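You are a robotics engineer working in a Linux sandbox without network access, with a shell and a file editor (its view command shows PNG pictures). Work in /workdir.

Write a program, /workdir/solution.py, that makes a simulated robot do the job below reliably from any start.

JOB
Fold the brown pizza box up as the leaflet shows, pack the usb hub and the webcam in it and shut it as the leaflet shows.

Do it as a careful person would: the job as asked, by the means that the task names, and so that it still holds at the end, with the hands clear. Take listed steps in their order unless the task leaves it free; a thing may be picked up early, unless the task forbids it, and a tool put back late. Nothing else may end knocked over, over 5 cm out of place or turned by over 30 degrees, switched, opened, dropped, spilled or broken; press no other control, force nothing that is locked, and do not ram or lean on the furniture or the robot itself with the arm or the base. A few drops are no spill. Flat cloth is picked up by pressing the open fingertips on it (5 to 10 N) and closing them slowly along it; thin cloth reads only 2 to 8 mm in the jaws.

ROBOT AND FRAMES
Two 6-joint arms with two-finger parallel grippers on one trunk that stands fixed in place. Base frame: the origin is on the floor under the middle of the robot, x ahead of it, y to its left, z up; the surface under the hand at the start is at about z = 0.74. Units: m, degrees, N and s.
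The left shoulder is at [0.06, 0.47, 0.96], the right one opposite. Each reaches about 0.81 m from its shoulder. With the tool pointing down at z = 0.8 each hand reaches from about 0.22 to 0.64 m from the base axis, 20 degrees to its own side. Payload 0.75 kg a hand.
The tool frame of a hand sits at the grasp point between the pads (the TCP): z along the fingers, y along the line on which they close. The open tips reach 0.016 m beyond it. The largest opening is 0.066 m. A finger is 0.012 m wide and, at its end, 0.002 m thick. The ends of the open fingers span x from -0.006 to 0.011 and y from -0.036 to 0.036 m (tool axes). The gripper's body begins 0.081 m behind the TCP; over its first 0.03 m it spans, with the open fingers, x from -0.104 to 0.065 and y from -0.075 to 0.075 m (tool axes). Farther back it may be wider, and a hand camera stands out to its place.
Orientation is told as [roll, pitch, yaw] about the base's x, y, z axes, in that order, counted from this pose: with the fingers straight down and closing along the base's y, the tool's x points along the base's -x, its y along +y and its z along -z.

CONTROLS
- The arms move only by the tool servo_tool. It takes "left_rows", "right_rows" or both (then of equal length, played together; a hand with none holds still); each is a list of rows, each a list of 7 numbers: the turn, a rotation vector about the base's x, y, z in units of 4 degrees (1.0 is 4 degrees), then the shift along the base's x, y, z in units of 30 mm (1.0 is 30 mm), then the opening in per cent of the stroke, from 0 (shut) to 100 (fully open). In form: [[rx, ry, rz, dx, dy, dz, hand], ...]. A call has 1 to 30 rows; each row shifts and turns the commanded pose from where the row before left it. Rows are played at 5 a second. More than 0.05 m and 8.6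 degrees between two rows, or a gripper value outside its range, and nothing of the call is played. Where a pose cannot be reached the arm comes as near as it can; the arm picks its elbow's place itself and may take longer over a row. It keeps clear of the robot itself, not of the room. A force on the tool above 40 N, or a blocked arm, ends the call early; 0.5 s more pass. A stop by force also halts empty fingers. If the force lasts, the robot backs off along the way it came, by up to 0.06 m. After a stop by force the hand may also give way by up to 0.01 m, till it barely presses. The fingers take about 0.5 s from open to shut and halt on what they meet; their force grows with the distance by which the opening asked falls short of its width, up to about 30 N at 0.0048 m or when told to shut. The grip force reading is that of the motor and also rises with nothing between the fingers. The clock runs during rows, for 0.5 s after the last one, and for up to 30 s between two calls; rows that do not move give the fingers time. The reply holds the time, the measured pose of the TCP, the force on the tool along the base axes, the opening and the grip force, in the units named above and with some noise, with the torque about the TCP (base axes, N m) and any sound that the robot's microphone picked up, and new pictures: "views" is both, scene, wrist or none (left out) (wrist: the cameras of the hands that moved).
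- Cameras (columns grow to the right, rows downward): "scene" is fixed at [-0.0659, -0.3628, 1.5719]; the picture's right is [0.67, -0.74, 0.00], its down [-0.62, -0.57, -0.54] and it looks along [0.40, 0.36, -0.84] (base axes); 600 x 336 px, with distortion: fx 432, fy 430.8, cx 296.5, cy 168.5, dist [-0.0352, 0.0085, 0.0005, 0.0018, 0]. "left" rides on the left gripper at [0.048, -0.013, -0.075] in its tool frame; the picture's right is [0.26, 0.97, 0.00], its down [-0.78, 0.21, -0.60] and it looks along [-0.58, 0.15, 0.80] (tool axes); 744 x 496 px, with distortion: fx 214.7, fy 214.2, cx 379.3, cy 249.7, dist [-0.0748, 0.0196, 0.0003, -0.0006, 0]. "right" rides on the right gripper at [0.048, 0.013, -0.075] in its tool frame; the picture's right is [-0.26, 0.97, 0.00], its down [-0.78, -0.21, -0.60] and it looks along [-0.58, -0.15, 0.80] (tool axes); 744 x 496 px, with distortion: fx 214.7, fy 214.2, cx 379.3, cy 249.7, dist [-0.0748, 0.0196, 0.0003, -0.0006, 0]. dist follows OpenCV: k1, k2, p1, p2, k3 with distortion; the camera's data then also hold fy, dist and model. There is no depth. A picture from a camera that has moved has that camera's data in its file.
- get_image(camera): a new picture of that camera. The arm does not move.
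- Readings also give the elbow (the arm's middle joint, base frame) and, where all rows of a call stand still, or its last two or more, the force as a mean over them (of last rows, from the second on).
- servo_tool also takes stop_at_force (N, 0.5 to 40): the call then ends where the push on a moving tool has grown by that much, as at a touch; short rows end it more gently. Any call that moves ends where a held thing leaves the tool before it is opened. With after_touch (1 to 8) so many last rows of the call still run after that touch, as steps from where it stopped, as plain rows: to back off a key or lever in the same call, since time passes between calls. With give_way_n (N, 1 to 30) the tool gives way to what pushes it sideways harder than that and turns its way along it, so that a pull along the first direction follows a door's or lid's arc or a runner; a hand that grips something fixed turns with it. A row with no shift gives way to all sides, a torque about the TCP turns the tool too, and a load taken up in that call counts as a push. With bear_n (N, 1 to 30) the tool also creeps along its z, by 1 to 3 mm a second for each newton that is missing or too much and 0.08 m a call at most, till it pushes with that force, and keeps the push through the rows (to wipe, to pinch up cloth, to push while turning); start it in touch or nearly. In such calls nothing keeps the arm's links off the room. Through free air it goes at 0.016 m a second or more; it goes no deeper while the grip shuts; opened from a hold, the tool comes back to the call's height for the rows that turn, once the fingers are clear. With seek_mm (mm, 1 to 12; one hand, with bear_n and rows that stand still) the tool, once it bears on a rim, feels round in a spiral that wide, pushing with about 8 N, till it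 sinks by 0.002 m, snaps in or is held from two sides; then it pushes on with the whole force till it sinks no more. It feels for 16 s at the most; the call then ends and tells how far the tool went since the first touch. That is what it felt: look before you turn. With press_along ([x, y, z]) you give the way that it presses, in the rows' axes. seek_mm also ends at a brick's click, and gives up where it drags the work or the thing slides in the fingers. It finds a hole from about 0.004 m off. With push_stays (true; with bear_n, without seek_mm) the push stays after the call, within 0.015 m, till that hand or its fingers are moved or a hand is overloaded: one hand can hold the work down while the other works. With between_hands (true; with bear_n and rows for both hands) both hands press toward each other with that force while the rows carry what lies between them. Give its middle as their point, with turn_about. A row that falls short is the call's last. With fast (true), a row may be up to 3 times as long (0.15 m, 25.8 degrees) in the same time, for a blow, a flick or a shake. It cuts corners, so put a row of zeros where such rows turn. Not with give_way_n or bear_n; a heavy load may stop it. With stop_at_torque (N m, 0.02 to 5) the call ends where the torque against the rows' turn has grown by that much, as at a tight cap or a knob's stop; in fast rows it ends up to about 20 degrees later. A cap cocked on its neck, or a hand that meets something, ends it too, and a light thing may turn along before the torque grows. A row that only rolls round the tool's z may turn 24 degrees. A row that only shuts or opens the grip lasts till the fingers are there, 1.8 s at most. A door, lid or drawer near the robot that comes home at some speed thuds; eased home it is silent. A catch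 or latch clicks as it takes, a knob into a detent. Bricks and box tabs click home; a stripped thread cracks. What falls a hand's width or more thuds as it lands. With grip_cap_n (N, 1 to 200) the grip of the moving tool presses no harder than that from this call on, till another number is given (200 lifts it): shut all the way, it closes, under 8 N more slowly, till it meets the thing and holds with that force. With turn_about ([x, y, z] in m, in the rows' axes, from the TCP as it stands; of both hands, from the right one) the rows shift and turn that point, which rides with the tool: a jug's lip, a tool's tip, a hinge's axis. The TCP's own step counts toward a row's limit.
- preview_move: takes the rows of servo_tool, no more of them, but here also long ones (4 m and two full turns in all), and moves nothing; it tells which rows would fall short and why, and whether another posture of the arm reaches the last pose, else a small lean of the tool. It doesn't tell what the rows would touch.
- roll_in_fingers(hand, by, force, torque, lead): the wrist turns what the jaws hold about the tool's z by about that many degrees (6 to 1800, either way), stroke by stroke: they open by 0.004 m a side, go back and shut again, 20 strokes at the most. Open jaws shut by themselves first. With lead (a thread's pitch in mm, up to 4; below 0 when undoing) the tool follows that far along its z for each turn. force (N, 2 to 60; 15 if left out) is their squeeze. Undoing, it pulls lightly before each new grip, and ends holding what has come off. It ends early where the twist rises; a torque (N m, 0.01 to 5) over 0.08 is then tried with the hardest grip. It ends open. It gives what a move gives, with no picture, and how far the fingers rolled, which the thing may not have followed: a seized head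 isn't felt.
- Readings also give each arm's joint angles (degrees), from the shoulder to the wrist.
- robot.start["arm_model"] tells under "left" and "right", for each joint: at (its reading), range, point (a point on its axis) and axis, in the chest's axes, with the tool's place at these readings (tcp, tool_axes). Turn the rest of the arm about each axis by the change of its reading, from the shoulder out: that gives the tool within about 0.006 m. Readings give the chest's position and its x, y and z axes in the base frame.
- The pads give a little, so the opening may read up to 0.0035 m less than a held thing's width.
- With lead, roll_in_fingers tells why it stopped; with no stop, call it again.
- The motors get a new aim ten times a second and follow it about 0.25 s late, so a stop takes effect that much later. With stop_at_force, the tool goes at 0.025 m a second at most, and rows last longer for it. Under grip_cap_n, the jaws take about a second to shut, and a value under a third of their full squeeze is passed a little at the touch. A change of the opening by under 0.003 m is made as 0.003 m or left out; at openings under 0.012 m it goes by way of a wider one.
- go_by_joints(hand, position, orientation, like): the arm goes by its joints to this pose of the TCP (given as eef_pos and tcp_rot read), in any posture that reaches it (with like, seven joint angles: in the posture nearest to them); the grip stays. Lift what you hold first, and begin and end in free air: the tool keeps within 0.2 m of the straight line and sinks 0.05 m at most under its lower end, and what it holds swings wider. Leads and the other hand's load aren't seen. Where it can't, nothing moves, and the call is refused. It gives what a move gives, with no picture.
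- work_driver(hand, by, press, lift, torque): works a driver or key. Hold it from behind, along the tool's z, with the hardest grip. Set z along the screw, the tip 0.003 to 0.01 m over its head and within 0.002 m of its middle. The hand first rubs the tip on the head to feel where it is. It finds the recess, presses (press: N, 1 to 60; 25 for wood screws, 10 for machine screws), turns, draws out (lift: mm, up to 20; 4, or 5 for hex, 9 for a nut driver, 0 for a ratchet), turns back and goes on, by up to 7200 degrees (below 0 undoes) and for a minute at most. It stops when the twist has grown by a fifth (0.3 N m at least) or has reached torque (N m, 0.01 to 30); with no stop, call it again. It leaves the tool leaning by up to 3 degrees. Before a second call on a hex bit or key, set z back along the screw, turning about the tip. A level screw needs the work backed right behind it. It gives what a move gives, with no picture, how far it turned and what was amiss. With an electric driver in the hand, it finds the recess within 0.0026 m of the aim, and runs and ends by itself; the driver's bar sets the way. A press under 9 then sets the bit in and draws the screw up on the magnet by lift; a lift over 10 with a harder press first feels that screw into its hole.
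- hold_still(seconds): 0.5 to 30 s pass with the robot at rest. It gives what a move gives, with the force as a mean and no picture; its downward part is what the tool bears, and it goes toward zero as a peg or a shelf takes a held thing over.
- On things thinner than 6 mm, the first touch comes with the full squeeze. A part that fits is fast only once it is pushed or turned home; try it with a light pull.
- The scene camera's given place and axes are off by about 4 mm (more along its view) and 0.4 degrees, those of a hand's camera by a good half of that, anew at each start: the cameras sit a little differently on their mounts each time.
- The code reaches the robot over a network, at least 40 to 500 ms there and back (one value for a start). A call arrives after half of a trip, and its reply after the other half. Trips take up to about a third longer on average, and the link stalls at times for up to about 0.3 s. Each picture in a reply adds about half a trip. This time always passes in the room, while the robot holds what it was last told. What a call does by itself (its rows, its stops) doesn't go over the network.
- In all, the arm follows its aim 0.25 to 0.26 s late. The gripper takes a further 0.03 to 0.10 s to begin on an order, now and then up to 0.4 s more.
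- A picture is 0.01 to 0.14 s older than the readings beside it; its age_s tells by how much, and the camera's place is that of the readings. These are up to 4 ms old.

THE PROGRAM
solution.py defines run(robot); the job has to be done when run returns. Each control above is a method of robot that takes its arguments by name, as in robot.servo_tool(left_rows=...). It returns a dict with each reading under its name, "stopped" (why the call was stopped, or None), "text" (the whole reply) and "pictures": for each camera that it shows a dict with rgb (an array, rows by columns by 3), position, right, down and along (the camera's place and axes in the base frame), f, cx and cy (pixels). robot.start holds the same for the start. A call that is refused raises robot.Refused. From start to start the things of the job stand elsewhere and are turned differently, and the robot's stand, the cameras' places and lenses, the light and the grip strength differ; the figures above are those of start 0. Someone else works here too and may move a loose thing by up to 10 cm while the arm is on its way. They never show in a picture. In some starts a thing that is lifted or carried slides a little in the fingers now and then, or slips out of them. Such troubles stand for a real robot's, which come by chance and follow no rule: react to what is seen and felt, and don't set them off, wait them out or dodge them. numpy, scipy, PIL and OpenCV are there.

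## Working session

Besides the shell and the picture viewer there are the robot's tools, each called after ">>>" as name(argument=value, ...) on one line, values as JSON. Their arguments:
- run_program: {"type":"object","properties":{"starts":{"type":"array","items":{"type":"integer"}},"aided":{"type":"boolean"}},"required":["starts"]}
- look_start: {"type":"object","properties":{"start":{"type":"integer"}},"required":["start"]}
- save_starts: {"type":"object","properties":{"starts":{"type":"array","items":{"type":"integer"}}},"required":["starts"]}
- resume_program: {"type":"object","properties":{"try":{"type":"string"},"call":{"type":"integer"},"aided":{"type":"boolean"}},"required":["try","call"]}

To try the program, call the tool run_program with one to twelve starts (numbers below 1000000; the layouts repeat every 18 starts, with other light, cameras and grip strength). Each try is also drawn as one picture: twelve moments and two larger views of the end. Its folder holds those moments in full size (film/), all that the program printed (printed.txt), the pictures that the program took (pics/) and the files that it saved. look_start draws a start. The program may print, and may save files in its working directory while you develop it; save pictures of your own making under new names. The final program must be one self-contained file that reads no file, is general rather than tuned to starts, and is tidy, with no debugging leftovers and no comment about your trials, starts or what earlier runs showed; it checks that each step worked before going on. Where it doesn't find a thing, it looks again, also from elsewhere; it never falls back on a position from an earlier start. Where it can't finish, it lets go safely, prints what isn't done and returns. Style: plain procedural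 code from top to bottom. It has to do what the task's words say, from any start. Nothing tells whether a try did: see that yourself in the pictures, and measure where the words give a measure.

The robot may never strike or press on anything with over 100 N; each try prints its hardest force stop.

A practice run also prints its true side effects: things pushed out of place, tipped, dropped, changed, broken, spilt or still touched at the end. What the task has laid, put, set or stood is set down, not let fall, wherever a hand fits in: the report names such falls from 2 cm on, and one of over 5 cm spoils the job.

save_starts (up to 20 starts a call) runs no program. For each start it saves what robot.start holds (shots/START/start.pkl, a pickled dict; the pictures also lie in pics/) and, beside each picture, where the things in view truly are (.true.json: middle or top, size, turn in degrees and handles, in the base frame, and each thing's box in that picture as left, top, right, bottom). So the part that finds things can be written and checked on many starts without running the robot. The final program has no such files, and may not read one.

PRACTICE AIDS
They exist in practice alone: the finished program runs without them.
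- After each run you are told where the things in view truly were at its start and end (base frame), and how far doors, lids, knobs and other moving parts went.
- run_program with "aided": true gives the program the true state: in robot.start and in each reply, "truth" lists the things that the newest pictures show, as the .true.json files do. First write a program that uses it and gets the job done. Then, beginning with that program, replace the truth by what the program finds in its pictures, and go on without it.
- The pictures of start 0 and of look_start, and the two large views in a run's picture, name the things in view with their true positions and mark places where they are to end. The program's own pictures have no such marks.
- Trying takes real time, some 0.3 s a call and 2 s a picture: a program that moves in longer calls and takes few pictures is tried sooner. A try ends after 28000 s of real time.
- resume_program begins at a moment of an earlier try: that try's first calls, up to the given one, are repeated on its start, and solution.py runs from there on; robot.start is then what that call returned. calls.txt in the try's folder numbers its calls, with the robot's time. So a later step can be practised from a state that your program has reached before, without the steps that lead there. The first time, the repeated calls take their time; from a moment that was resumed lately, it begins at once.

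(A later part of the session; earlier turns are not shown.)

```bash
cd /workdir/dev2; cat move.py; cat see.py
```

```text
# ---------------------------------------------------------------- moving the hands

FRICTION = np.radians([0.15, 0.72, 0.32, 0.18, 0.25, 0.18])
STIFFNESS = np.array([50.0, 230.0, 200.0, 40.0, 150.0, 30.0])
DRAG = 9.0
NO_FORCE = np.zeros(3)
PARK = {'left': ((0.30, 0.46, 0.97), (0.4, -1, 0)), 'right': ((0.32, -0.25, 0.95), (0.4, 1, 0))}


def resync(hand):
    """Begins anew from where a hand is."""
    rig.aim[hand], rig.way[hand], rig.force[hand] = read_joints(hand), np.zeros(6), NO_FORCE


def tip_at(hand, q):
    """The point between the fingertips' ends and the tool's axes, as they truly are at these joint readings."""
    p, R, _ = true_tool(hand, q)
    return p + R @ TIP, R


def tip_now(hand):
    return tip_at(hand, read_joints(hand))


def aimed_tip(hand):
    return tip_at(hand, rig.aim[hand])


def fingertip(hand, side):
    """Where the fingertip on this side of a hand is."""
    tip, R = tip_now(hand)
    return tip + R[:, 1] * np.sign(R[:, 1] @ side) * opening(hand) / 2000


def joints_for(hand, tip, R, q):
    """Joint readings near q that truly put the fingertips at this pose, and how far (m) they miss it."""
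    shoulder, e = rig.arms[hand].points[1], world.x[ERRORS[hand]]
    stand = from_rotvec(e[6:9])
    p = shoulder + stand.T @ (tip - R @ TIP - shoulder - e[9:12] - e[21:24])
    q, miss = inverse(hand, p, stand.T @ from_rotvec(-e[18:21]) @ R, q + e[:6])
    return q - e[:6], miss


def posture_for(hand, tip, R):
    """Joint readings for a pose with the elbow up and the wrist bent the usual way, or None."""
    arm, wrist = rig.arms[hand], tip - 0.216 * R[:, 2]
    q = np.array([math.atan2(*(wrist - arm.points[1])[1::-1]) * arm.axes[0, 2], 0.4, 1.7, 0.0, 0.0, 0.0])
    for _ in range(8):
        _, _, J, points = forward(hand, q)
        levers = np.cross(J[3:, :3].T, points[4] - points[:3]).T
        q[:3] += np.clip(np.linalg.lstsq(levers, wrist - points[4], rcond=None)[0], -0.4, 0.4)
    _, straight, J, _ = forward(hand, q)
    sense = np.sign(straight.T @ J[3:, 3:])
    q[3:] = Rotation.from_matrix(straight.T @ R).as_euler('ZYZ') * (sense[2, 0], sense[1, 1], sense[2, 2])
    q, miss = joints_for(hand, tip, R, np.clip(q, *arm.limits.T))
    return q if miss < 0.001 and q[4] > math.radians(12) else None


def commands_along(hand, path):
    """Poses to command for a list of (joints, force on the work, opening); each joint is led by its friction and its load."""
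    poses = []
    for q, force, grip in path:
        rig.way[hand] = np.clip(rig.way[hand] + (q - rig.aim[hand]) / np.radians(0.15), -1, 1)
        load = forward(hand, q)[2][:3].T @ force / STIFFNESS
        poses.append((*forward(hand, q + rig.way[hand] * FRICTION - rig.bias[hand] + load)[:2], grip))
        rig.aim[hand], rig.force[hand], rig.grip[hand] = q, force, grip
    return poses


def row_to(hand, p, R, grip):
    """The row that takes the commanded pose toward this one, as far as one row may."""
    shift, swing = p - rig.command[hand][0], rotvec(R @ rig.command[hand][1].T)
    share = 1 / max(1, np.linalg.norm(shift) / 0.048, np.linalg.norm(swing) / 0.147)
    rig.command[hand] = rig.command[hand][0] + share * shift, from_rotvec(share * swing) @ rig.command[hand][1]
    return [float(v) for v in (*np.degrees(share * swing) / 4, *share * shift / 0.03, np.clip(100 * grip / STROKE, 0, 100))]


def play(paths, see=False, **options):
    """Plays a path for one hand or for both. It goes on where something has only left the jaws; any other stop is trouble.

    A stop sets both hands' commands to where they are, so a hand that stood by has to take up its push again."""
    total = max(len(path) for path in paths.values())
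    poses = {hand: commands_along(hand, path + path[-1:] * (total - len(path))) for hand, path in paths.items()}
    done = 0
    while done < total:
        count, before = math.ceil((total - done) / math.ceil((total - done) / 30)), dict(rig.command)
        rows = {hand + '_rows': [row_to(hand, *target) for target in poses[hand][done:done + count]] for hand in paths}
        try:
            rig.reply = rig.robot.servo_tool(**rows, views='wrist' if see and done + count == total else 'none', **options)
        except rig.robot.Refused as refusal:
            rig.command = before
            raise Trouble('a move was refused: %s' % refusal)
        rig.clicked = rig.clicked or 'click' in rig.reply['text']
        stop, short = rig.reply['stopped'], re.search(r'out of reach.*?row (\d+)', rig.reply['text'])
        if stop:
            rig.command = {hand: read_pose(hand) for hand in HANDS}
            if 'left the tool' not in stop:
                raise Trouble('a move was cut short: ' + stop)
            for hand in set(HANDS) - set(paths):
                go(hand, [dict(rows=2)])
            row = re.search(r'row (\d+)', stop)
            count = max(1, min(int(row[1]) - 1 if row else count, total - done - 1))
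        elif short:
            rig.command.update({hand: poses[hand][done + int(short[1]) - 1][:2] for hand in paths})
            raise Trouble('a place is out of reach')
        done += count


def line(hand, stations, speed):
    """A path through stations, which are dicts with any of these keys.

    tip, axes: the pose; back, shift: an offset from it along the fingers or in the base frame; force: the push on the work;
    grip: the opening in mm; rows, speed: how long the stretch takes at least; swing: straight in the joints, not in space."""
    q, force, grip = rig.aim[hand], rig.force[hand], rig.grip[hand]
    (tip, R), path = aimed_tip(hand), []
    for station in stations:
        to_R = station.get('axes', R)
        to_tip = np.array(station.get('tip', tip), float) - station.get('back', 0) * to_R[:, 2] + station.get('shift', 0)
        to_force, grip = np.array(station.get('force', force), float), station.get('grip', grip)
        swing, too_far = rotvec(to_R @ R.T), Trouble('the %s hand cannot reach %s' % (hand, np.round(to_tip, 3)))
        if station.get('swing'):
            goal = posture_for(hand, to_tip, to_R)
            if goal is None:
                raise too_far
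            count = math.ceil(max(np.linalg.norm(to_tip - tip) / 0.03, np.linalg.norm(swing) / 0.11, np.abs(goal - q).max() / 0.13, 1))
            path += [(q + (goal - q) * k / count, to_force, grip) for k in range(1, count + 1)]
            q = goal
        else:
            length = max(np.linalg.norm(to_tip - tip), 0.2 * np.linalg.norm(swing))
            count = max(station.get('rows', 1), math.ceil(length / station.get('speed', speed) * 5))
            for t in np.arange(1, count + 1) / count:
                q, miss = joints_for(hand, tip + t * (to_tip - tip), from_rotvec(t * swing) @ R, q)
                if miss > 0.002 or q[4] < math.radians(8):
                    raise too_far
                path.append((q, force + t * (to_force - force), grip))
        tip, R, force = to_tip, to_R, to_force
    return path


def go(hand, stations, speed=0.06, **options):
    """A move that ends in touch with the work."""
    play({hand: line(hand, stations, speed)}, **options)


def go_free(hand, stations, speed=0.1, **options):
    """A move that ends in free air; what the joints then lack of their aim is taken into the next commands."""
    go(hand, stations, speed, **options)
    rig.bias[hand] = rig.bias[hand] + read_joints(hand) - rig.aim[hand]
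    rig.aim[hand], rig.holds[hand] = read_joints(hand), None


def go_both(left, right, **options):
    """Moves both hands together, a row for each station."""
    play({'left': line('left', left, 1), 'right': line('right', right, 1)}, **options)


def wait(seconds):
    rig.reply = rig.robot.hold_still(seconds=seconds)


def withdraw(hand, back=0.08):
    go_free(hand, [dict(force=NO_FORCE, rows=2), dict(back=0.015, speed=0.05), dict(back=back - 0.015)], 0.12)


def approach(hand, station, grip, back=0.07, **options):
    """Swings a hand to a place on the line of this station's fingers, short of it."""
    if rig.holds[hand]:
        withdraw(hand)
    go_free(hand, [dict(station, swing=True, back=back, grip=grip, force=NO_FORCE)], **options)


def settle(hand, station, offset):
    """Brings a hand near a station, and then the rest of the way in the direction in which it is to go on."""
    approach(hand, dict(station, shift=2 * offset), station['grip'], back=0.03)
    go_free(hand, [dict(station, shift=2 * offset), dict(station, shift=offset)], 0.05)


def axes_of(pointing, mount):
    """Tool axes with the fingers along pointing; the hand's mount lies toward mount, and its camera looks that way."""
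    z = np.asarray(pointing, float) / np.linalg.norm(pointing)
    y = np.cross(mount, z)
    y /= np.linalg.norm(y)
    return np.array([np.cross(y, z), y, z]).T


def hover(hand, tip, mount, **options):
    approach(hand, dict(tip=tip, axes=axes_of(-UP, mount)), STROKE, back=0, **options)


def park(hand):
    hover(hand, *PARK[hand])


def box_way(x, y, z=0):
    """A direction in the box's frame, in the base frame."""
    return yawed(world.x[2]) @ (x, y, z)


def at(x, y, z):
    """A place in the box's frame, in the base frame."""
    return np.array([*world.x[:2], TABLE]) + box_way(x, y, z) / 1000


def pose(x, y, z, lean, mount, finger=None, gap=STROKE, **more):
    """A station in the box's frame, with degrees of lean toward X and Y, and the side of the hand's mount.

    With finger, the place is that of the fingertip on that side, at an opening of gap mm."""
    R = axes_of(-box_way(*np.tan(np.radians(lean)), 1), box_way(*mount))
    tip = at(x, y, z)
    if finger is not None:
        tip = tip - np.sign(R[:, 1] @ box_way(*finger)) * R[:, 1] * gap / 2000
        more.setdefault('grip', gap)
    if 'force' in more:
        more['force'] = box_way(*more['force'])
    return dict(tip=tip, axes=R, **more)


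def aim_at(hand, station, grip, back, cameras=()):
    """Brings a hand before a station, given as a function of the estimate, till a look finds the box still there."""
    for _ in range(4):
        aimed = station()
        approach(hand, aimed, grip, back, see=True)
        look(hand, *cameras)
        if np.linalg.norm(station()['tip'] - aimed['tip']) < 0.015:
            return
    raise Trouble('the box does not stay in its place')


def press_for(hand, force):
    """The downward push to command so that a hand which has just come down on something bears on it with this force."""
    return float(np.clip(0.75 * (force + DRAG - rig.reply[hand + '_contact_force'][2]), -8, 8) - rig.force[hand][2])


# ---------------------------------------------------------------- pictures


def project(cam, points):
    d = np.asarray(points, float) - cam['position']
    z = d @ cam['along']
    x, y = d @ cam['right'] / np.maximum(z, 1e-4), d @ cam['down'] / np.maximum(z, 1e-4)
    k1, k2, p1, p2, k3 = cam['dist']
    r2 = np.minimum(x * x + y * y, 9)
    s = 1 + r2 * (k1 + r2 * (k2 + r2 * k3))
    u = x * s + 2 * p1 * x * y + p2 * (r2 + 2 * x * x)
    v = y * s + 2 * p2 * x * y + p1 * (r2 + 2 * y * y)
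    uv = np.stack([cam['f'] * u + cam['cx'], cam['fy'] * v + cam['cy']], -1)
    return np.where(((z < 0.005) | (r2 >= 9))[..., None], -1e4, uv)


def rays_of(cam, uv):
    K = np.array([[cam['f'], 0, cam['cx']], [0, cam['fy'], cam['cy']], [0, 0, 1.0]])
    xy = cv2.undistortPointsIter(np.asarray(uv, float).reshape(-1, 1, 2), K, np.asarray(cam['dist'], float), None, None,
                                 (cv2.TERM_CRITERIA_COUNT, 12, 0)).reshape(-1, 2)
    return xy[:, :1] * cam['right'] + xy[:, 1:] * cam['down'] + cam['along']


def sample(image, uv):
    flat = uv.reshape(-1, uv.shape[-2], 2).astype(np.float32)
    out = cv2.remap(image, flat[..., 0], flat[..., 1], cv2.INTER_LINEAR, borderMode=cv2.BORDER_CONSTANT, borderValue=0)
    return out.reshape(uv.shape[:-1])


def pixel_grid(cam, step):
    rows, columns = cam['rgb'].shape[:2]
    return np.mgrid[2:columns:step, 2:rows:step].reshape(2, -1).T


def on_plane(cam, uv, height):
    """Where the rays through these pixels come down to a height."""
    rays = rays_of(cam, uv)
    return cam['position'] + rays * ((height - cam['position'][2]) / np.minimum(rays[:, 2:], -1e-3))


def table_colour(cam):
    """The colour of the bright parts of the table before the robot."""
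    uv = pixel_grid(cam, 5)
    spot = on_plane(cam, uv, TABLE)
    near = (spot[:, 0] > 0.15) & (spot[:, 0] < 0.65) & (np.abs(spot[:, 1] - 0.1) < 0.5)
    colour = cv2.blur(cam['rgb'], (5, 5))[uv[:, 1], uv[:, 0]][near | (near.sum() < 500)].astype(float) + 1
    return np.median(colour[colour[:, 2] >= np.percentile(colour[:, 2], 85)], 0)


def true_camera(view):
    """The camera as estimated; 'levers' tells how each of its errors turns and shifts it."""
    e = world.x[ERRORS[view['name']]]
    if view['name'] == 'scene':
        place, axes = view['position'] + e[3:], from_rotvec(e[:3]) @ np.array([view['right'], view['down'], view['along']]).T
        levers = np.eye(6)
    else:
        p, R, J = true_tool(view['name'], view['q'])
        place, axes = p + R @ (view['mount'][:, 0] + e[15:18]), R @ from_rotvec(e[12:15]) @ view['mount'][:, 1:]
        eye, none, shoulder = np.eye(3), np.zeros((3, 3)), rig.arms[view['name']].points[1]
        levers = np.block([[J[3:], eye, none, R, none, eye, none],
                           [J[:3] + np.cross(J[3:].T, place - p).T, np.cross(eye, place - shoulder).T, eye, none, R,
                            np.cross(eye, place - p).T, eye]])
    return dict(view, position=place, right=axes[:, 0], down=axes[:, 1], along=axes[:, 2], levers=levers)


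def robot_mask(view):
    """The pixels of a picture that the robot's own hands, arms and platform may cover."""
    cam, (rows, columns) = true_camera(view), view['light'].shape
    platform = (on_plane(cam, pixel_grid(cam, 4), PLATFORM[1])[:, 0] < PLATFORM[0]) & (cam['position'][2] > PLATFORM[1])
    mask = cv2.resize(platform.reshape(-1, len(range(2, rows, 4))).T.astype(np.uint8), (columns, rows))
    cube = np.array(block(-0.04, 0.04, -0.04, 0.04, -0.04, 0.04))
    for hand in HANDS:
        q = read_joints(hand)
        (p, R, _), joints = true_tool(hand, q), forward(hand, q)[3]
        parts = [p + part @ R.T for part in hand_parts(opening(hand))]
        links = [np.r_[joints[a] + cube, joints[b] + cube] for a, b in ((1, 2), (2, 4))]
        for part in parts[:6] if hand == view['name'] else parts + links:
            uv = project(cam, np.concatenate([part + t * (part[:, None] - part) for t in (0.0, 0.15, 0.3, 0.5)]).reshape(-1, 3))
            if np.sum(uv[:, 0] > -1e4) > 2:
                cv2.fillConvexPoly(mask, cv2.convexHull(uv[uv[:, 0] > -1e4].astype(np.int32)), 1)
    return cv2.dilate(mask, np.ones((7, 7))) > 0


def cardness(tint, light):
    """+1 on card, -1 on bright grey, 0 where it is too dark to tell."""
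    return np.clip((tint / (light + 2) - 0.2) / 0.12, -1, 1) * np.clip((light - 30) / 14, 0, 1)


def prepare(name, cam):
    """A camera's picture with maps of how light and how brown each pixel is, and of what the robot leaves open."""
< truncated lines 326-341 >
... name in cameras:
        if name not in pictures:
            pictures.update(rig.robot.get_image(camera=name)['pictures'])
    rig.reply = dict(rig.reply, pictures=pictures)
    return [prepare(name, pictures[name]) for name in cameras]


FINGER_OUTLINE = np.array([(-12.57, 2.87, -19), (-0.79, -0.23, 15.52), (9.0, 0.2, 16.56), (16.27, 15.09, -19)]) / 1000


def seat_camera(view):
    """Finds how a hand's camera sits on its mount from the outline of the open fingers in its picture."""
    shares = (np.linspace(0.05, 0.9, 12), np.linspace(0.25, 0.75, 5), np.linspace(0.1, 0.95, 12))
    half_gap = opening(view['name']) / 2000
    half = np.array([(a + (b - a) * t + (0, half_gap, 0), (b - a) / np.linalg.norm(b - a))
                     for a, b, ts in zip(FINGER_OUTLINE, FINGER_OUTLINE[1:], shares) for t in ts])
    points, along = np.r_[half, half * (1, -1, 1)].transpose(1, 0, 2)
    middles = np.sign(points) * (0, half_gap + 0.003, 0) + (0.004, 0, 0)
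    spread, e = HAND_SPREAD[12:18], np.zeros(6)

    def pixels(e, points):
        right, down, ahead = (from_rotvec(e[:3]) @ view['mount'][:, 1:]).T
        return project(dict(view, position=view['mount'][:, 0] + e[3:], right=right, down=down, along=ahead), points)
    for reach in (14, 10, 6, 4, 3, 3):
        uv = pixels(e, points)
        normal = (pixels(e, points + 0.001 * along) - uv)[:, ::-1] * (1, -1)
        normal *= (np.sign(np.sum((uv - pixels(e, middles)) * normal, 1)) / np.linalg.norm(normal, axis=1))[:, None]
        offsets = np.arange(-reach, reach + 0.1, 0.25)
        light = sample(view['light'], uv[:, None] + normal[:, None] * offsets[:, None])
        rise = light[:, 4:] - light[:, :-4]
        J = np.stack([np.sum((pixels(e + 1e-5 * k, points) - uv) * normal, 1) / 1e-5 for k in np.eye(6)], 1)
        miss = offsets[2:-2][rise.argmax(1)]
        offset, sure = miss + J @ e, np.clip((rise.max(1) - 4) / 8, 0, 1)
        for scale in (reach, reach / 2, max(reach / 4, 0.7)):
            weight = sure / (1 + (miss / scale) ** 2) ** 2
            cov = np.linalg.inv(np.diag(spread ** -2.0) + J.T @ (J * weight[:, None]))
            e = cov @ (J.T @ (weight * offset))
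            miss = offset - J @ e
    if np.sum(sure * (np.abs(miss) < 1)) > 0.4 * len(points):
        index = np.arange(12, 18) + ERRORS[view['name']].start
        doubt(index, 0, e)
        world.cov[np.ix_(index, index)] = cov


# ---------------------------------------------------------------- fitting the box's model to pictures

KIND_WEIGHT = np.array([1.0, 0.5, 0.3])
LOST = 0.55


def visible_edges(cam, frames):
    """The model's edge points that this camera sees: panel, place, pixel, outward normal, kind and pixels per mm.

    Kind 0 stands against something else than card, 1 against card, and 2 is a crease that is nearly flat."""
    Rs, ps = frames
    R, eye = Rs[EDGE_PANEL], cam['position']
    mid = ps[EDGE_PANEL] + np.einsum('nij,nj->ni', R[:, :, :2], EDGE_PLACE)
    along = np.einsum('nij,nj->ni', R[:, :, :2], EDGE_ALONG)
    face = R[:, :, 2] * np.sign(np.einsum('ni,ni->n', R[:, :, 2], eye - mid))[:, None]
    out = np.cross(along, R[:, :, 2])
    crease = EDGE_ACROSS >= 0
    shows_cut = (np.einsum('ni,ni->n', out, eye - mid) > 0) & ~crease
    point = mid + face * np.where(shows_cut, -CARD / 2, CARD / 2)[:, None]
    uv = project(cam, point)
    tangent = project(cam, point + 0.001 * along) - uv
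    size = np.linalg.norm(tangent, axis=1)
    normal = np.c_[tangent[:, 1], -tangent[:, 0]] / np.maximum(size, 1e-6)[:, None]
    normal *= np.sign(np.einsum('ni,ni->n', normal, project(cam, point + 0.001 * out) - uv) + 1e-12)[:, None]
    clear = sample(cam['open'], uv[:, None] + normal[:, None] * np.array([-4, 4])[:, None]).min(1) > 0.9
    index = np.flatnonzero(clear & (size > 0.15) & (size < 20))
    if len(index) == 0:
        return index, point[index], uv[index], normal[index], index, size[index]
    first, reach = cast(frames, eye, mid[index] - 0.0015 * out[index] - eye)
    shown = (first == EDGE_PANEL[index]) | ((1 - reach) * np.linalg.norm(mid[index] - eye, axis=1) < 0.0025)
    beyond, _ = cast(frames, eye, rays_of(cam, uv[index] + 3 * normal[index]))
    bend = np.einsum('ni,ni->n', R[index, :, 2], Rs[EDGE_ACROSS[index], :, 2])
    kind = np.where(beyond < 0, 0, np.where(crease[index] & (bend > 0.95), 2, 1))
    twice = crease[index] & (beyond == EDGE_ACROSS[index]) & (EDGE_ACROSS[index] > EDGE_PANEL[index])
    keep = shown & ~twice
    index = index[keep]
    return EDGE_PANEL[index], point[index], uv[index], normal[index], kind[keep], size[index]


def edge_strength(view, uv, normal, kind, reach):
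    """How much the picture looks like each edge, at each whole pixel along its normal."""
    offsets = np.arange(-reach - 4, reach + 5)
    tangent = np.c_[-normal[:, 1], normal[:, 0]]
    spots = uv[:, None, None] + normal[:, None, None] * offsets[:, None] + tangent[:, None, None] * np.array([-2, 0, 2])[:, None, None]
    tint, light, clear = (sample(view[name], spots).mean(1) for name in ('tint', 'light', 'open'))

    def near(a, shift):
        return a[:, 4 + shift:5 + shift + 2 * reach]
    card = cardness(tint, light) * (clear > 0.9)
    inner, outer = (near(card, -3) + near(card, -4)) / 2, np.minimum.reduce([near(card, k) for k in (2, 3, 4)])
    against_table = (near(tint, -1) - near(tint, 1)) / (0.2 * near(light, -3) + 4) * np.clip(inner * 2, 0, 1) * np.clip(-outer * 2, 0, 1)
    both = np.clip(2 * np.minimum(near(card, -3), near(card, 3)), 0, 1)
    against_card = np.abs(near(light, -1) - near(light, 1)) / (0.1 * near(light, 0) + 3) * both
    line = (np.minimum(near(light, -4), near(light, 4)) - near(light, 0)) / (0.08 * near(light, 0) + 2) * both
    return np.choose(kind[:, None], [against_table, against_card, line])


def match_edges(cam, frames, reach):
    """The visible edge points, with how far along its normal the picture has each of them, and how surely.

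    Points that fall on each other, as those of a panel seen edge-on do, share their weight."""
    panel, point, uv, normal, kind, size = visible_edges(cam, frames)
    across, along = (way @ uv.T - np.sum(way * uv, 1)[:, None] for way in (normal, normal[:, ::-1] * (1, -1)))
    weight = KIND_WEIGHT[kind] / np.sum((np.abs(across) < 3) & (np.abs(along) < 2.5 * size), 1)
    offset = sure = np.zeros(0)
    if len(panel):
        strength = edge_strength(cam, uv, normal, kind, reach + 1)
        offsets = np.arange(-reach, reach + 1)
        peaks = (strength[:, 1:-1] >= strength[:, :-2]) & (strength[:, 1:-1] >= strength[:, 2:])
        best = (np.minimum(strength[:, 1:-1], 1) * peaks * (1 - 0.5 * np.abs(offsets) / reach)).argmax(1)
        rows = np.arange(len(best))
        a, b, c = strength[rows, best], strength[rows, best + 1], strength[rows, best + 2]
        offset = offsets[best] + np.clip(0.5 * (a - c) / np.minimum(a - 2 * b + c, -1e-6), -0.5, 0.5)
        sure = np.clip((b - 0.25) / 0.4, 0, 1) * peaks[rows, best]
    return SimpleNamespace(panel=panel, point=point, uv=uv, normal=normal, kind=kind, weight=weight, offset=offset, sure=sure)


def edge_slopes(cam, frames, edges):
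    """How each edge point moves along its normal with each entry of the estimate."""
    Rs, ps = frames
    axes = np.array([R @ (*PANELS[hinge][2], 0) for hinge, R in zip(HINGES, Rs[1:])])
    pivots = np.array([p + R @ (*PANELS[hinge][1], 0) / 1000 for hinge, R, p in zip(HINGES, Rs[1:], ps[1:])])
    point = edges.point
    pull = np.stack([np.einsum('ni,ni->n', project(cam, point + 1e-4 * e) - edges.uv, edges.normal) / 1e-4 for e in np.eye(3)], 1)
    J = np.zeros((len(point), len(world.x)))
    J[:, :2] = pull[:, :2]
    J[:, 2] = np.radians(np.cross(point - (*world.x[:2], 0), pull)[:, 2])
    J[:, FOLDS] = np.radians(np.einsum('nhi,hi->nh', np.cross(point[:, None] - pivots, pull[:, None]), axes)) * CARRIES[edges.panel]
    J[:, ERRORS[cam['name']]] = -np.c_[np.cross(point - cam['position'], pull), pull] @ cam['levers']
    return J


def fit(views, reaches, guess=None, without=()):
    """Moves the estimate till the model's edges, but for those on some hinges, lie on the pictures'. Gives its covariance."""
    prior, used = world.x.copy(), ~CARRIES[:, [HINGES.index(hinge) for hinge in without]].any(1)
    world.x = world.x if guess is None else guess
    for reach in reaches:
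        frames, blocks = frames_now(), []
        for cam in map(true_camera, views):
            edges = match_edges(cam, frames, reach)
            trust = edges.weight * np.array([1, reach <= 8, reach <= 4])[edges.kind] * used[edges.panel]
            blocks.append((edge_slopes(cam, frames, edges), edges.offset, edges.sure * trust))
        J, miss, sure = (np.concatenate(b) for b in zip(*blocks))
        offset = miss + J @ (world.x - prior)
        for scale in (reach, reach / 2, reach / 4, max(reach / 6, 0.8)):
            weight = sure / (1 + (miss / scale) ** 2) ** 2 / (1 + reach / 3) ** 2
            cov = np.linalg.solve(np.eye(len(prior)) + world.cov @ (J.T @ (J * weight[:, None])), world.cov)
            change = cov @ (J.T @ (weight * offset))
            miss = offset - J @ change
        world.x = prior + change
    return (cov + cov.T) / 2


def coloured_rays(cam, step=8):
    """Rays through the pixels that are clearly card or clearly not, and what each counts when the model covers it."""
    uv = pixel_grid(cam, step)
    card = cam['card'][uv[:, 1], uv[:, 0]]
    return rays_of(cam, uv[np.abs(card) > 0.3]), card[np.abs(card) > 0.3] * step ** 2 / 90


def scan(views, expected):
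    """Tries these folds together and one by one, from flat to beyond what is expected, and keeps what the pictures show."""
    cams = [true_camera(view) for view in views]
    rays = [coloured_rays(cam) for cam in cams]
    hoped = np.array(list(expected.values()), float)

    def score(angles):
        frames = frames_now(**dict(zip(expected, angles)))
        if np.min(frames[1][EDGE_PANEL, 2] + np.einsum('ni,ni->n', frames[0][EDGE_PANEL, 2, :2], EDGE_PLACE)) < TABLE - 0.004:
            return -np.inf
        total = -np.sum(np.minimum(((angles - hoped) / 6) ** 2, 6 + np.abs(angles - hoped) / 15))
        for cam, (ray, worth) in zip(cams, rays):
            edges = match_edges(cam, frames, 4)
            total += worth @ (cast(frames, cam['position'], ray)[0] >= 0)
            total += edges.weight @ (edges.sure * (1 - np.abs(edges.offset) / 8) - 0.3)
        return total
    best = max([hoped * t for t in (np.arange(1.2, -0.01, -0.05) if len(hoped) > 1 else [1])], key=score)
    for unit, hinge in list(zip(np.eye(len(hoped)), expected)) * min(len(hoped), 2):
        lowest = -75 if 'ear' in hinge and expected[hinge] < 20 else -9
        highest = min(expected[hinge] + 15 + 2.5 * math.sqrt(world.cov[slot(hinge), slot(hinge)]), 112)
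        best = max([best] + [best + unit * (a - best @ unit) for a in np.arange(highest, lowest, -3)], key=score)
        if PANELS[hinge][0] in expected and 'ear' not in hinge:
            trade = 1.25 * unit - np.eye(len(hoped))[list(expected).index(PANELS[hinge][0])]
            best = max([best + a * trade for a in range(-21, 22, 3)], key=score)
    doubt([slot(hinge) for hinge in expected], 3, best)


def table_map(view, image, height=TABLE, step=0.004):
    """An image laid onto a level plane; rows run along x from 0, columns along y from -0.5."""
    x, y = np.mgrid[0:0.8:step, -0.5:0.7:step]
    return sample(image, project(true_camera(view), np.stack([x, y, np.full_like(x, height)], -1)))


def find_box(views, yaws):
    """Slides and turns the box's outline over the brown on the table; gives the share that fits, and x, y and yaw."""
    step, half, found = 0.004, 95, []
    maps = [cv2.copyMakeBorder(table_map(view, view['card']), half, half, half, half, cv2.BORDER_CONSTANT, value=0) for view in views]
    for yaw in yaws:
        frames, score = panel_frames((*world.x[:2], yaw), dict(zip(HINGES, world.x[FOLDS]))), 0
        for view, seen in zip(views, maps):
            eye, inside = true_camera(view)['position'], np.zeros((2 * half + 1, 2 * half + 1), np.float32)
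            for name, R, p in zip(NAMES, *frames):
                corners = p + np.array(PANELS[name][3]) / 1000 @ R[:, :2].T - eye
                shadow = eye + corners * (eye[2] - TABLE) / np.maximum(-corners[:, 2:], 0.02)
                cv2.fillPoly(inside, [np.round((shadow[:, 1::-1] - world.x[1::-1]) / step + half).astype(np.int32)], 1)
            shape = 2 * inside - cv2.dilate(inside, np.ones((9, 9)))
            score = score + cv2.matchTemplate(seen, shape, cv2.TM_CCORR) / np.abs(shape).sum()
        i, j = np.unravel_index(score.argmax(), score.shape)
        found.append((score[i, j], (i * step, j * step - 0.5, yaw)))
    return max(found)


def agreement(views):
    """The share of the model's outline that the pictures bear out, and how many of its points they show."""
    edges = [match_edges(true_camera(view), frames_now(), 3) for view in views]
    agrees = np.concatenate([(e.sure * (np.abs(e.offset) < 2.5))[e.kind == 0] for e in edges])
    return agrees.sum() / max(len(agrees), 1), len(agrees)


def estimate(views, moved=None, searched=False, **expected):
    """Updates the estimate from pictures, given where the box and some folds are expected."""
    loosen(BOX, (0.002, 0.002, 1))
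    loosen(FOLDS, np.where(np.abs(world.x[FOLDS]) > 2, 1.0, 0.1))
    if moved is not None:
        doubt(BOX, (0.008, 0.008, 4), moved)
    for view in views:
        if view['name'] in HANDS:
            doubt(np.arange(18, 24) + ERRORS[view['name']].start, HAND_SPREAD[18:], 0)
    world.x[[slot(hinge) for hinge in expected]] = list(expected.values())
    prior, guess = world.x.copy(), None
    if searched:
        guess = prior.copy()
        guess[BOX] = find_box(views, prior[2] + np.arange(-45, 46, 3))[1]
    if expected:
        fit(views, (16, 10, 6, 4), guess, without=expected)
        scan(views, expected)
        prior[[slot(hinge) for hinge in expected]] = [fold(hinge) for hinge in expected]
        guess, world.x = world.x, prior
    world.cov = fit(views, (10, 6, 4, 3, 3) if expected else (16, 10, 6, 4, 3, 3), guess)
    return agreement(views)


def look(*cameras, moved=None, **expected):
    """Measures the box, and searches for it where it is not at its place. Gives the views."""
    views, before = views_of(*cameras), (world.x.copy(), world.cov.copy())
    share, count = estimate(views, moved, **expected)
    if share > LOST or count < 25:
        return views
    views = views_of(*{*cameras, 'scene'})
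    world.x, world.cov = before[0].copy(), before[1].copy()
    stayed = estimate(views, moved, **expected)[0], world.x, world.cov
    world.x, world.cov = before
    doubt(BOX, (0.1, 0.1, 30), moved)
    if estimate(views, searched=True, **expected)[0] < stayed[0] + 0.1:
        world.x, world.cov = stayed[1:]
    return views
```

```bash
cd /workdir/dev2; cat model.py arm.py
```

```text
"""Folds a pizza box as its leaflet shows, packs a usb hub and a webcam in it, and shuts it.

The box's frame has its origin in the middle of the floor, X away from the robot and Y toward the lid.
Places on the box are in mm; folds are in degrees, 0 when flat. A crease springs back, so each is bent well beyond its goal.
"""
import itertools
import math
import re
from types import SimpleNamespace

import cv2
import numpy as np
from scipy.optimize import minimize
from scipy.spatial.transform import Rotation

TABLE = 0.74
CARD = 0.003
PLATFORM = (0.177, 0.835)  # x and z of the upper edge of the platform that the robot stands on
UP = np.array([0.0, 0.0, 1.0])


class Trouble(Exception):
    """A step could not be done."""


# ---------------------------------------------------------------- geometry


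def rotvec(R):
    return Rotation.from_matrix(R).as_rotvec()


def spin(axis, radians):
    x, y, z = axis
    K = np.array([[0, -z, y], [z, 0, -x], [-y, x, 0]])
    return np.eye(3) + math.sin(radians) * K + (1 - math.cos(radians)) * K @ K


def from_rotvec(v):
    size = np.linalg.norm(v)
    return spin(v / max(size, 1e-12), size)


def yawed(degrees):
    return spin(UP, math.radians(degrees))


def heading(degrees):
    return np.array([math.cos(math.radians(degrees)), math.sin(math.radians(degrees))])


def block(x0, x1, y0, y1, *heights):
    return list(itertools.product((x0, x1), (y0, y1), heights))


# ---------------------------------------------------------------- the box's model


def mirrored(half):
    return half + [(-x, y) for x, y in half[::-1]]


def make_panels():
    """Panel: parent, a point of its crease, the crease's axis and its outline, in mm on the flat blank."""
    panels = {'base': (None, (0, 0), (1, 0), mirrored([(81.5, -81.5), (81.5, 81.5)]))}
    panels['front'] = ('base', (0, -81.5), (-1, 0), mirrored([(82, -133.5), (82, -81.5)]))
    panels['top'] = ('front', (0, -132.6), (-1, 0), mirrored([(78.5, -139.3), (78.5, -133.5)]))
    panels['inner'] = ('top', (0, -139.3), (-1, 0),
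                       mirrored([(27, -188), (28.5, -191), (60, -191), (61.5, -188), (75, -188), (78.5, -139.3)]))
    panels['back'] = ('base', (0, 81.5), (1, 0), mirrored([(82, 81.5), (82, 133.5)]))
    panels['lid'] = ('back', (0, 132.6), (1, 0), mirrored([(77.3, 133.5), (77.3, 286.2)]))
    panels['flap'] = ('lid', (0, 286.2), (1, 0), mirrored([(72, 286.2), (60.5, 328.5)]))
    for tag, s in (('+', 1), ('-', -1)):
        def flip(points):
            return [(s * x, y) for x, y in points][::s]
        panels['side' + tag] = ('base', (81.5 * s, 0), (0, -s), flip([(81.5, -78.3), (132.5, -78.3), (132.5, 78.3), (81.5, 78.3)]))
        panels['fear' + tag] = ('side' + tag, (0, -78.1), (-1, 0),
                                flip([(84.7, -138.3), (120, -138.3), (130.5, -119), (130.5, -78.3), (84.7, -78.3)]))
        panels['bear' + tag] = ('side' + tag, (0, 78.1), (1, 0),
                                flip([(84.7, 78.3), (130.5, 78.3), (130.5, 117.5), (120.5, 136.5), (84.7, 136.5)]))
        panels['wing' + tag] = ('lid', (77 * s, 0), (0, -s),
                                flip([(77.3, 139.3), (80, 139.5), (94, 146), (107.5, 161), (120, 187), (120, 263.5), (77.3, 280)]))
    return panels


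PANELS = make_panels()
NAMES = list(PANELS)
HINGES = NAMES[1:]
SLOTS = [[(x0, -77.6), (x0, -73), (x1, -73), (x1, -77.6)] for x0, x1 in ((26.3, 62.7), (-62.7, -26.3))]


def flat_labels():
    """A map of the flat blank in half millimetres that holds each panel's index, else -1."""
    labels = np.full((1100, 600), -1, np.int32)
    shapes = [(i, PANELS[n][3]) for i, n in enumerate(NAMES)] + [(-1, s) for s in SLOTS]
    for i, outline in shapes:
        cv2.fillPoly(labels, [np.round((np.array(outline) + (150, 200)) * 2).astype(np.int32)], i)
    return labels


LABELS = flat_labels()


def label_at(x, y):
    return LABELS[np.clip(y * 2000 + 400.5, 0, 1099).astype(int), np.clip(x * 2000 + 300.5, 0, 599).astype(int)]


def edge_samples(step=5.0):
    """Points along all outlines: panel, place, direction, and the panel across the crease (or -1)."""
    rows = []
    shapes = [(i, PANELS[n][3]) for i, n in enumerate(NAMES)] + [(0, s if s[0][0] < s[2][0] else s[::-1]) for s in SLOTS]
    for i, outline in shapes:
        for a, b in zip(np.array(outline, float), np.roll(np.array(outline, float), -1, 0)):
            length = np.linalg.norm(b - a)
            if length < 8:
                continue
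            n = max(1, int((length - 4) / step))
            for t in 2 + (np.arange(n) + 0.5) / n * (length - 4):
                rows.append([i, *(a + (b - a) * t / length) / 1000, *(b - a) / length])
    rows = np.array(rows)
    panel, place, along = rows[:, 0].astype(int), rows[:, 1:3], rows[:, 3:5]
    across = label_at(*(place + 0.001 * np.c_[along[:, 1], -along[:, 0]]).T)
    joined = [k >= 0 and (PANELS[NAMES[k]][0] == NAMES[i] or PANELS[NAMES[i]][0] == NAMES[k]) for i, k in zip(panel, across)]
    return panel, place, along, np.where(joined, across, -1)


def descends(name, hinge):
    return name == hinge or (name != 'base' and descends(PANELS[name][0], hinge))


EDGE_PANEL, EDGE_PLACE, EDGE_ALONG, EDGE_ACROSS = edge_samples()
CARRIES = np.array([[descends(name, hinge) for hinge in HINGES] for name in NAMES])


def panel_frames(box, angles):
    """For each panel the turn and shift that take its flat mid-plane to its place in the base frame."""
    frames = {'base': (yawed(box[2]), np.array([box[0], box[1], TABLE + CARD / 2]))}
    for name in HINGES:
        parent, point, axis, _ = PANELS[name]
        R, p = frames[parent]
        bend = spin((*axis, 0), math.radians(angles[name]))
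        point = np.array([*point, 0]) / 1000
        frames[name] = (R @ bend, p + R @ (point - bend @ point))
    return np.array([frames[n][0] for n in NAMES]), np.array([frames[n][1] for n in NAMES])


def cast(frames, origin, rays):
    """The first panel that each ray meets, and after how many ray lengths."""
    Rs, ps = frames
    o = np.einsum('kji,kj->ik', Rs, origin - ps)[..., None]
    d = (Rs.transpose(2, 0, 1).reshape(-1, 3) @ rays.T).reshape(3, len(Rs), -1)
    t = -o[2] / (d[2] + 1e-12)
    t[(label_at(*(o[:2] + t * d[:2])) != np.arange(len(Rs))[:, None]) | (t <= 0)] = np.inf
    reach = t.min(0)
    return np.where(reach < np.inf, t.argmin(0), -1), reach


# ---------------------------------------------------------------- the arms and what is known

HANDS = ('left', 'right')
JOINTS = [0, 1, 3, 4, 5, 6]
TIP = np.array([0.004, 0.0, 0.016])
STROKE = 66.0
FINGER_PARTS = [block(-1, 9.5, -0.3, 1.5, 16.6) + block(-13, 16.5, 2, 15.5, -19),
                block(-13, 16.5, 2, 16, -19) + block(-19, 23, 3, 27, -24) + block(-28, 30, 3, 30, -52),
                block(-28, 30, 0, 30, -52) + block(-20, 20, -3, 26, -76)]
BODY_PARTS = [block(-20, 20, -74, 74, -98, -77), block(-42, 25, -25, 25, -225, -97),
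              block(-120, -40, -24, 24, -138, -93), block(20, 66, -27, 27, -92, -68)]

# One estimate holds the box's x, y and yaw, its folds, and the errors of the arms and the scene camera.
# An arm's errors: joint zeros, turn and shift of its shoulder, of the camera on its mount, and a local rest.
BOX, FOLDS = slice(0, 3), slice(3, 17)
ERRORS = {'left': slice(17, 41), 'right': slice(41, 65), 'scene': slice(65, 71)}
HAND_SPREAD = np.array([0.02, 0.03, 0.03, 0.04, 0.04, 0.04] + [0.012] * 3 + [0.006] * 3
                       + [0.004] * 3 + [0.002] * 3 + [0.003] * 3 + [0.0007] * 3)
SPREAD = np.r_[np.zeros(17), HAND_SPREAD, HAND_SPREAD, [0.007] * 3, [0.004] * 3]

world = SimpleNamespace(x=None, cov=None, white={}, items={})
rig = SimpleNamespace(robot=None, reply=None, arms={}, command={}, aim={}, way={}, bias={}, grip={}, force={}, holds={}, press={},
                      clicked=False)


def doubt(index, spread, value=None):
    """Forgets what is known of some entries of the estimate, but for a value and its spread."""
    index = np.arange(len(world.x))[index]
    world.cov[index, :] = 0
    world.cov[:, index] = 0
    world.cov[index, index] = np.square(spread)
    if value is not None:
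        world.x[index] = value


def loosen(index, spread):
    index = np.arange(len(world.x))[index]
    world.cov[index, index] += np.square(spread)


def slot(hinge):
    return FOLDS.start + HINGES.index(hinge)


def fold(hinge):
    return world.x[slot(hinge)]


def frames_now(**folds):
    return panel_frames(world.x[BOX], dict(zip(HINGES, world.x[FOLDS]), **folds))


def read_chain(start, hand):
    """The joints of one arm in the base frame; joint angles are in radians."""
    model, chest, axes = start['arm_model'][hand], np.array(start['chest position']), np.array(start['chest axes'], float)
    joint_axes = np.array(model['axis'])[JOINTS] @ axes
    return SimpleNamespace(zero=np.radians(model['at'])[JOINTS], limits=np.radians(model['range'])[JOINTS],
                           points=np.array(model['point'])[JOINTS] @ axes + chest,
                           axes=joint_axes / np.linalg.norm(joint_axes, axis=1)[:, None],
                           tcp=np.array(model['tcp']) @ axes + chest,
                           tool=Rotation.from_matrix((np.array(model['tool_axes']) @ axes).T).as_matrix())


def forward(hand, q):
    """The TCP, the tool's axes, the Jacobian and the joints' places."""
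    arm = rig.arms[hand]
    R, p, axes, points = np.eye(3), np.zeros(3), [], []
    for axis, point, angle in zip(arm.axes, arm.points, q - arm.zero):
        axes.append(R @ axis)
        points.append(p + R @ point)
        R = R @ spin(axis, angle)
        p = points[-1] - R @ point
    tcp = p + R @ arm.tcp
    axes, points = np.array(axes), np.array(points)
    return tcp, R @ arm.tool, np.r_[np.cross(axes, tcp - points).T, axes.T], points


def inverse(hand, p, R, q):
    """Joint angles near q for this pose, and how far (m) they miss it."""
    for _ in range(40):
        tcp, axes, J, _ = forward(hand, q)
        miss = np.r_[p - tcp, 0.2 * rotvec(R @ axes.T)]
        if np.linalg.norm(miss) < 5e-5:
            break
        J = J * np.array([1, 1, 1, 0.2, 0.2, 0.2])[:, None]
        step = np.linalg.solve(J.T @ J + 1e-5 * np.eye(6), J.T @ miss)
        q = np.clip(q + step * min(1, 0.4 / np.abs(step).max()), *rig.arms[hand].limits.T)
    return q, np.linalg.norm(miss)


def read_pose(hand):
    turn = Rotation.from_euler('xyz', rig.reply[hand + '_tcp_rot'], degrees=True).as_matrix()
    return np.array(rig.reply[hand + '_eef_pos'], float), turn @ np.diag([-1.0, 1.0, -1.0])


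def read_joints(hand):
    return inverse(hand, *read_pose(hand), np.radians(rig.reply[hand + '_joint angles'])[JOINTS])[0]


def opening(hand):
    return rig.reply[hand + '_gripper_width'] * 1000


def true_tool(hand, q):
    """Where the TCP truly is at these joint readings, the tool's axes and the Jacobian."""
    shoulder, e = rig.arms[hand].points[1], world.x[ERRORS[hand]]
    p, R, J, _ = forward(hand, q + e[:6])
    stand = from_rotvec(e[6:9])
    return shoulder + stand @ (p - shoulder) + e[9:12] + e[21:24], from_rotvec(e[18:21]) @ stand @ R, J


def hand_parts(gap):
    """A hand as convex parts, in m in its tool frame; the first six are its fingers."""
    fingers = [(np.array(part) + (0, gap / 2, 0)) * (1, side, 1) for part in FINGER_PARTS for side in (1, -1)]
    return [np.array(part) / 1000 for part in fingers + BODY_PARTS]
```

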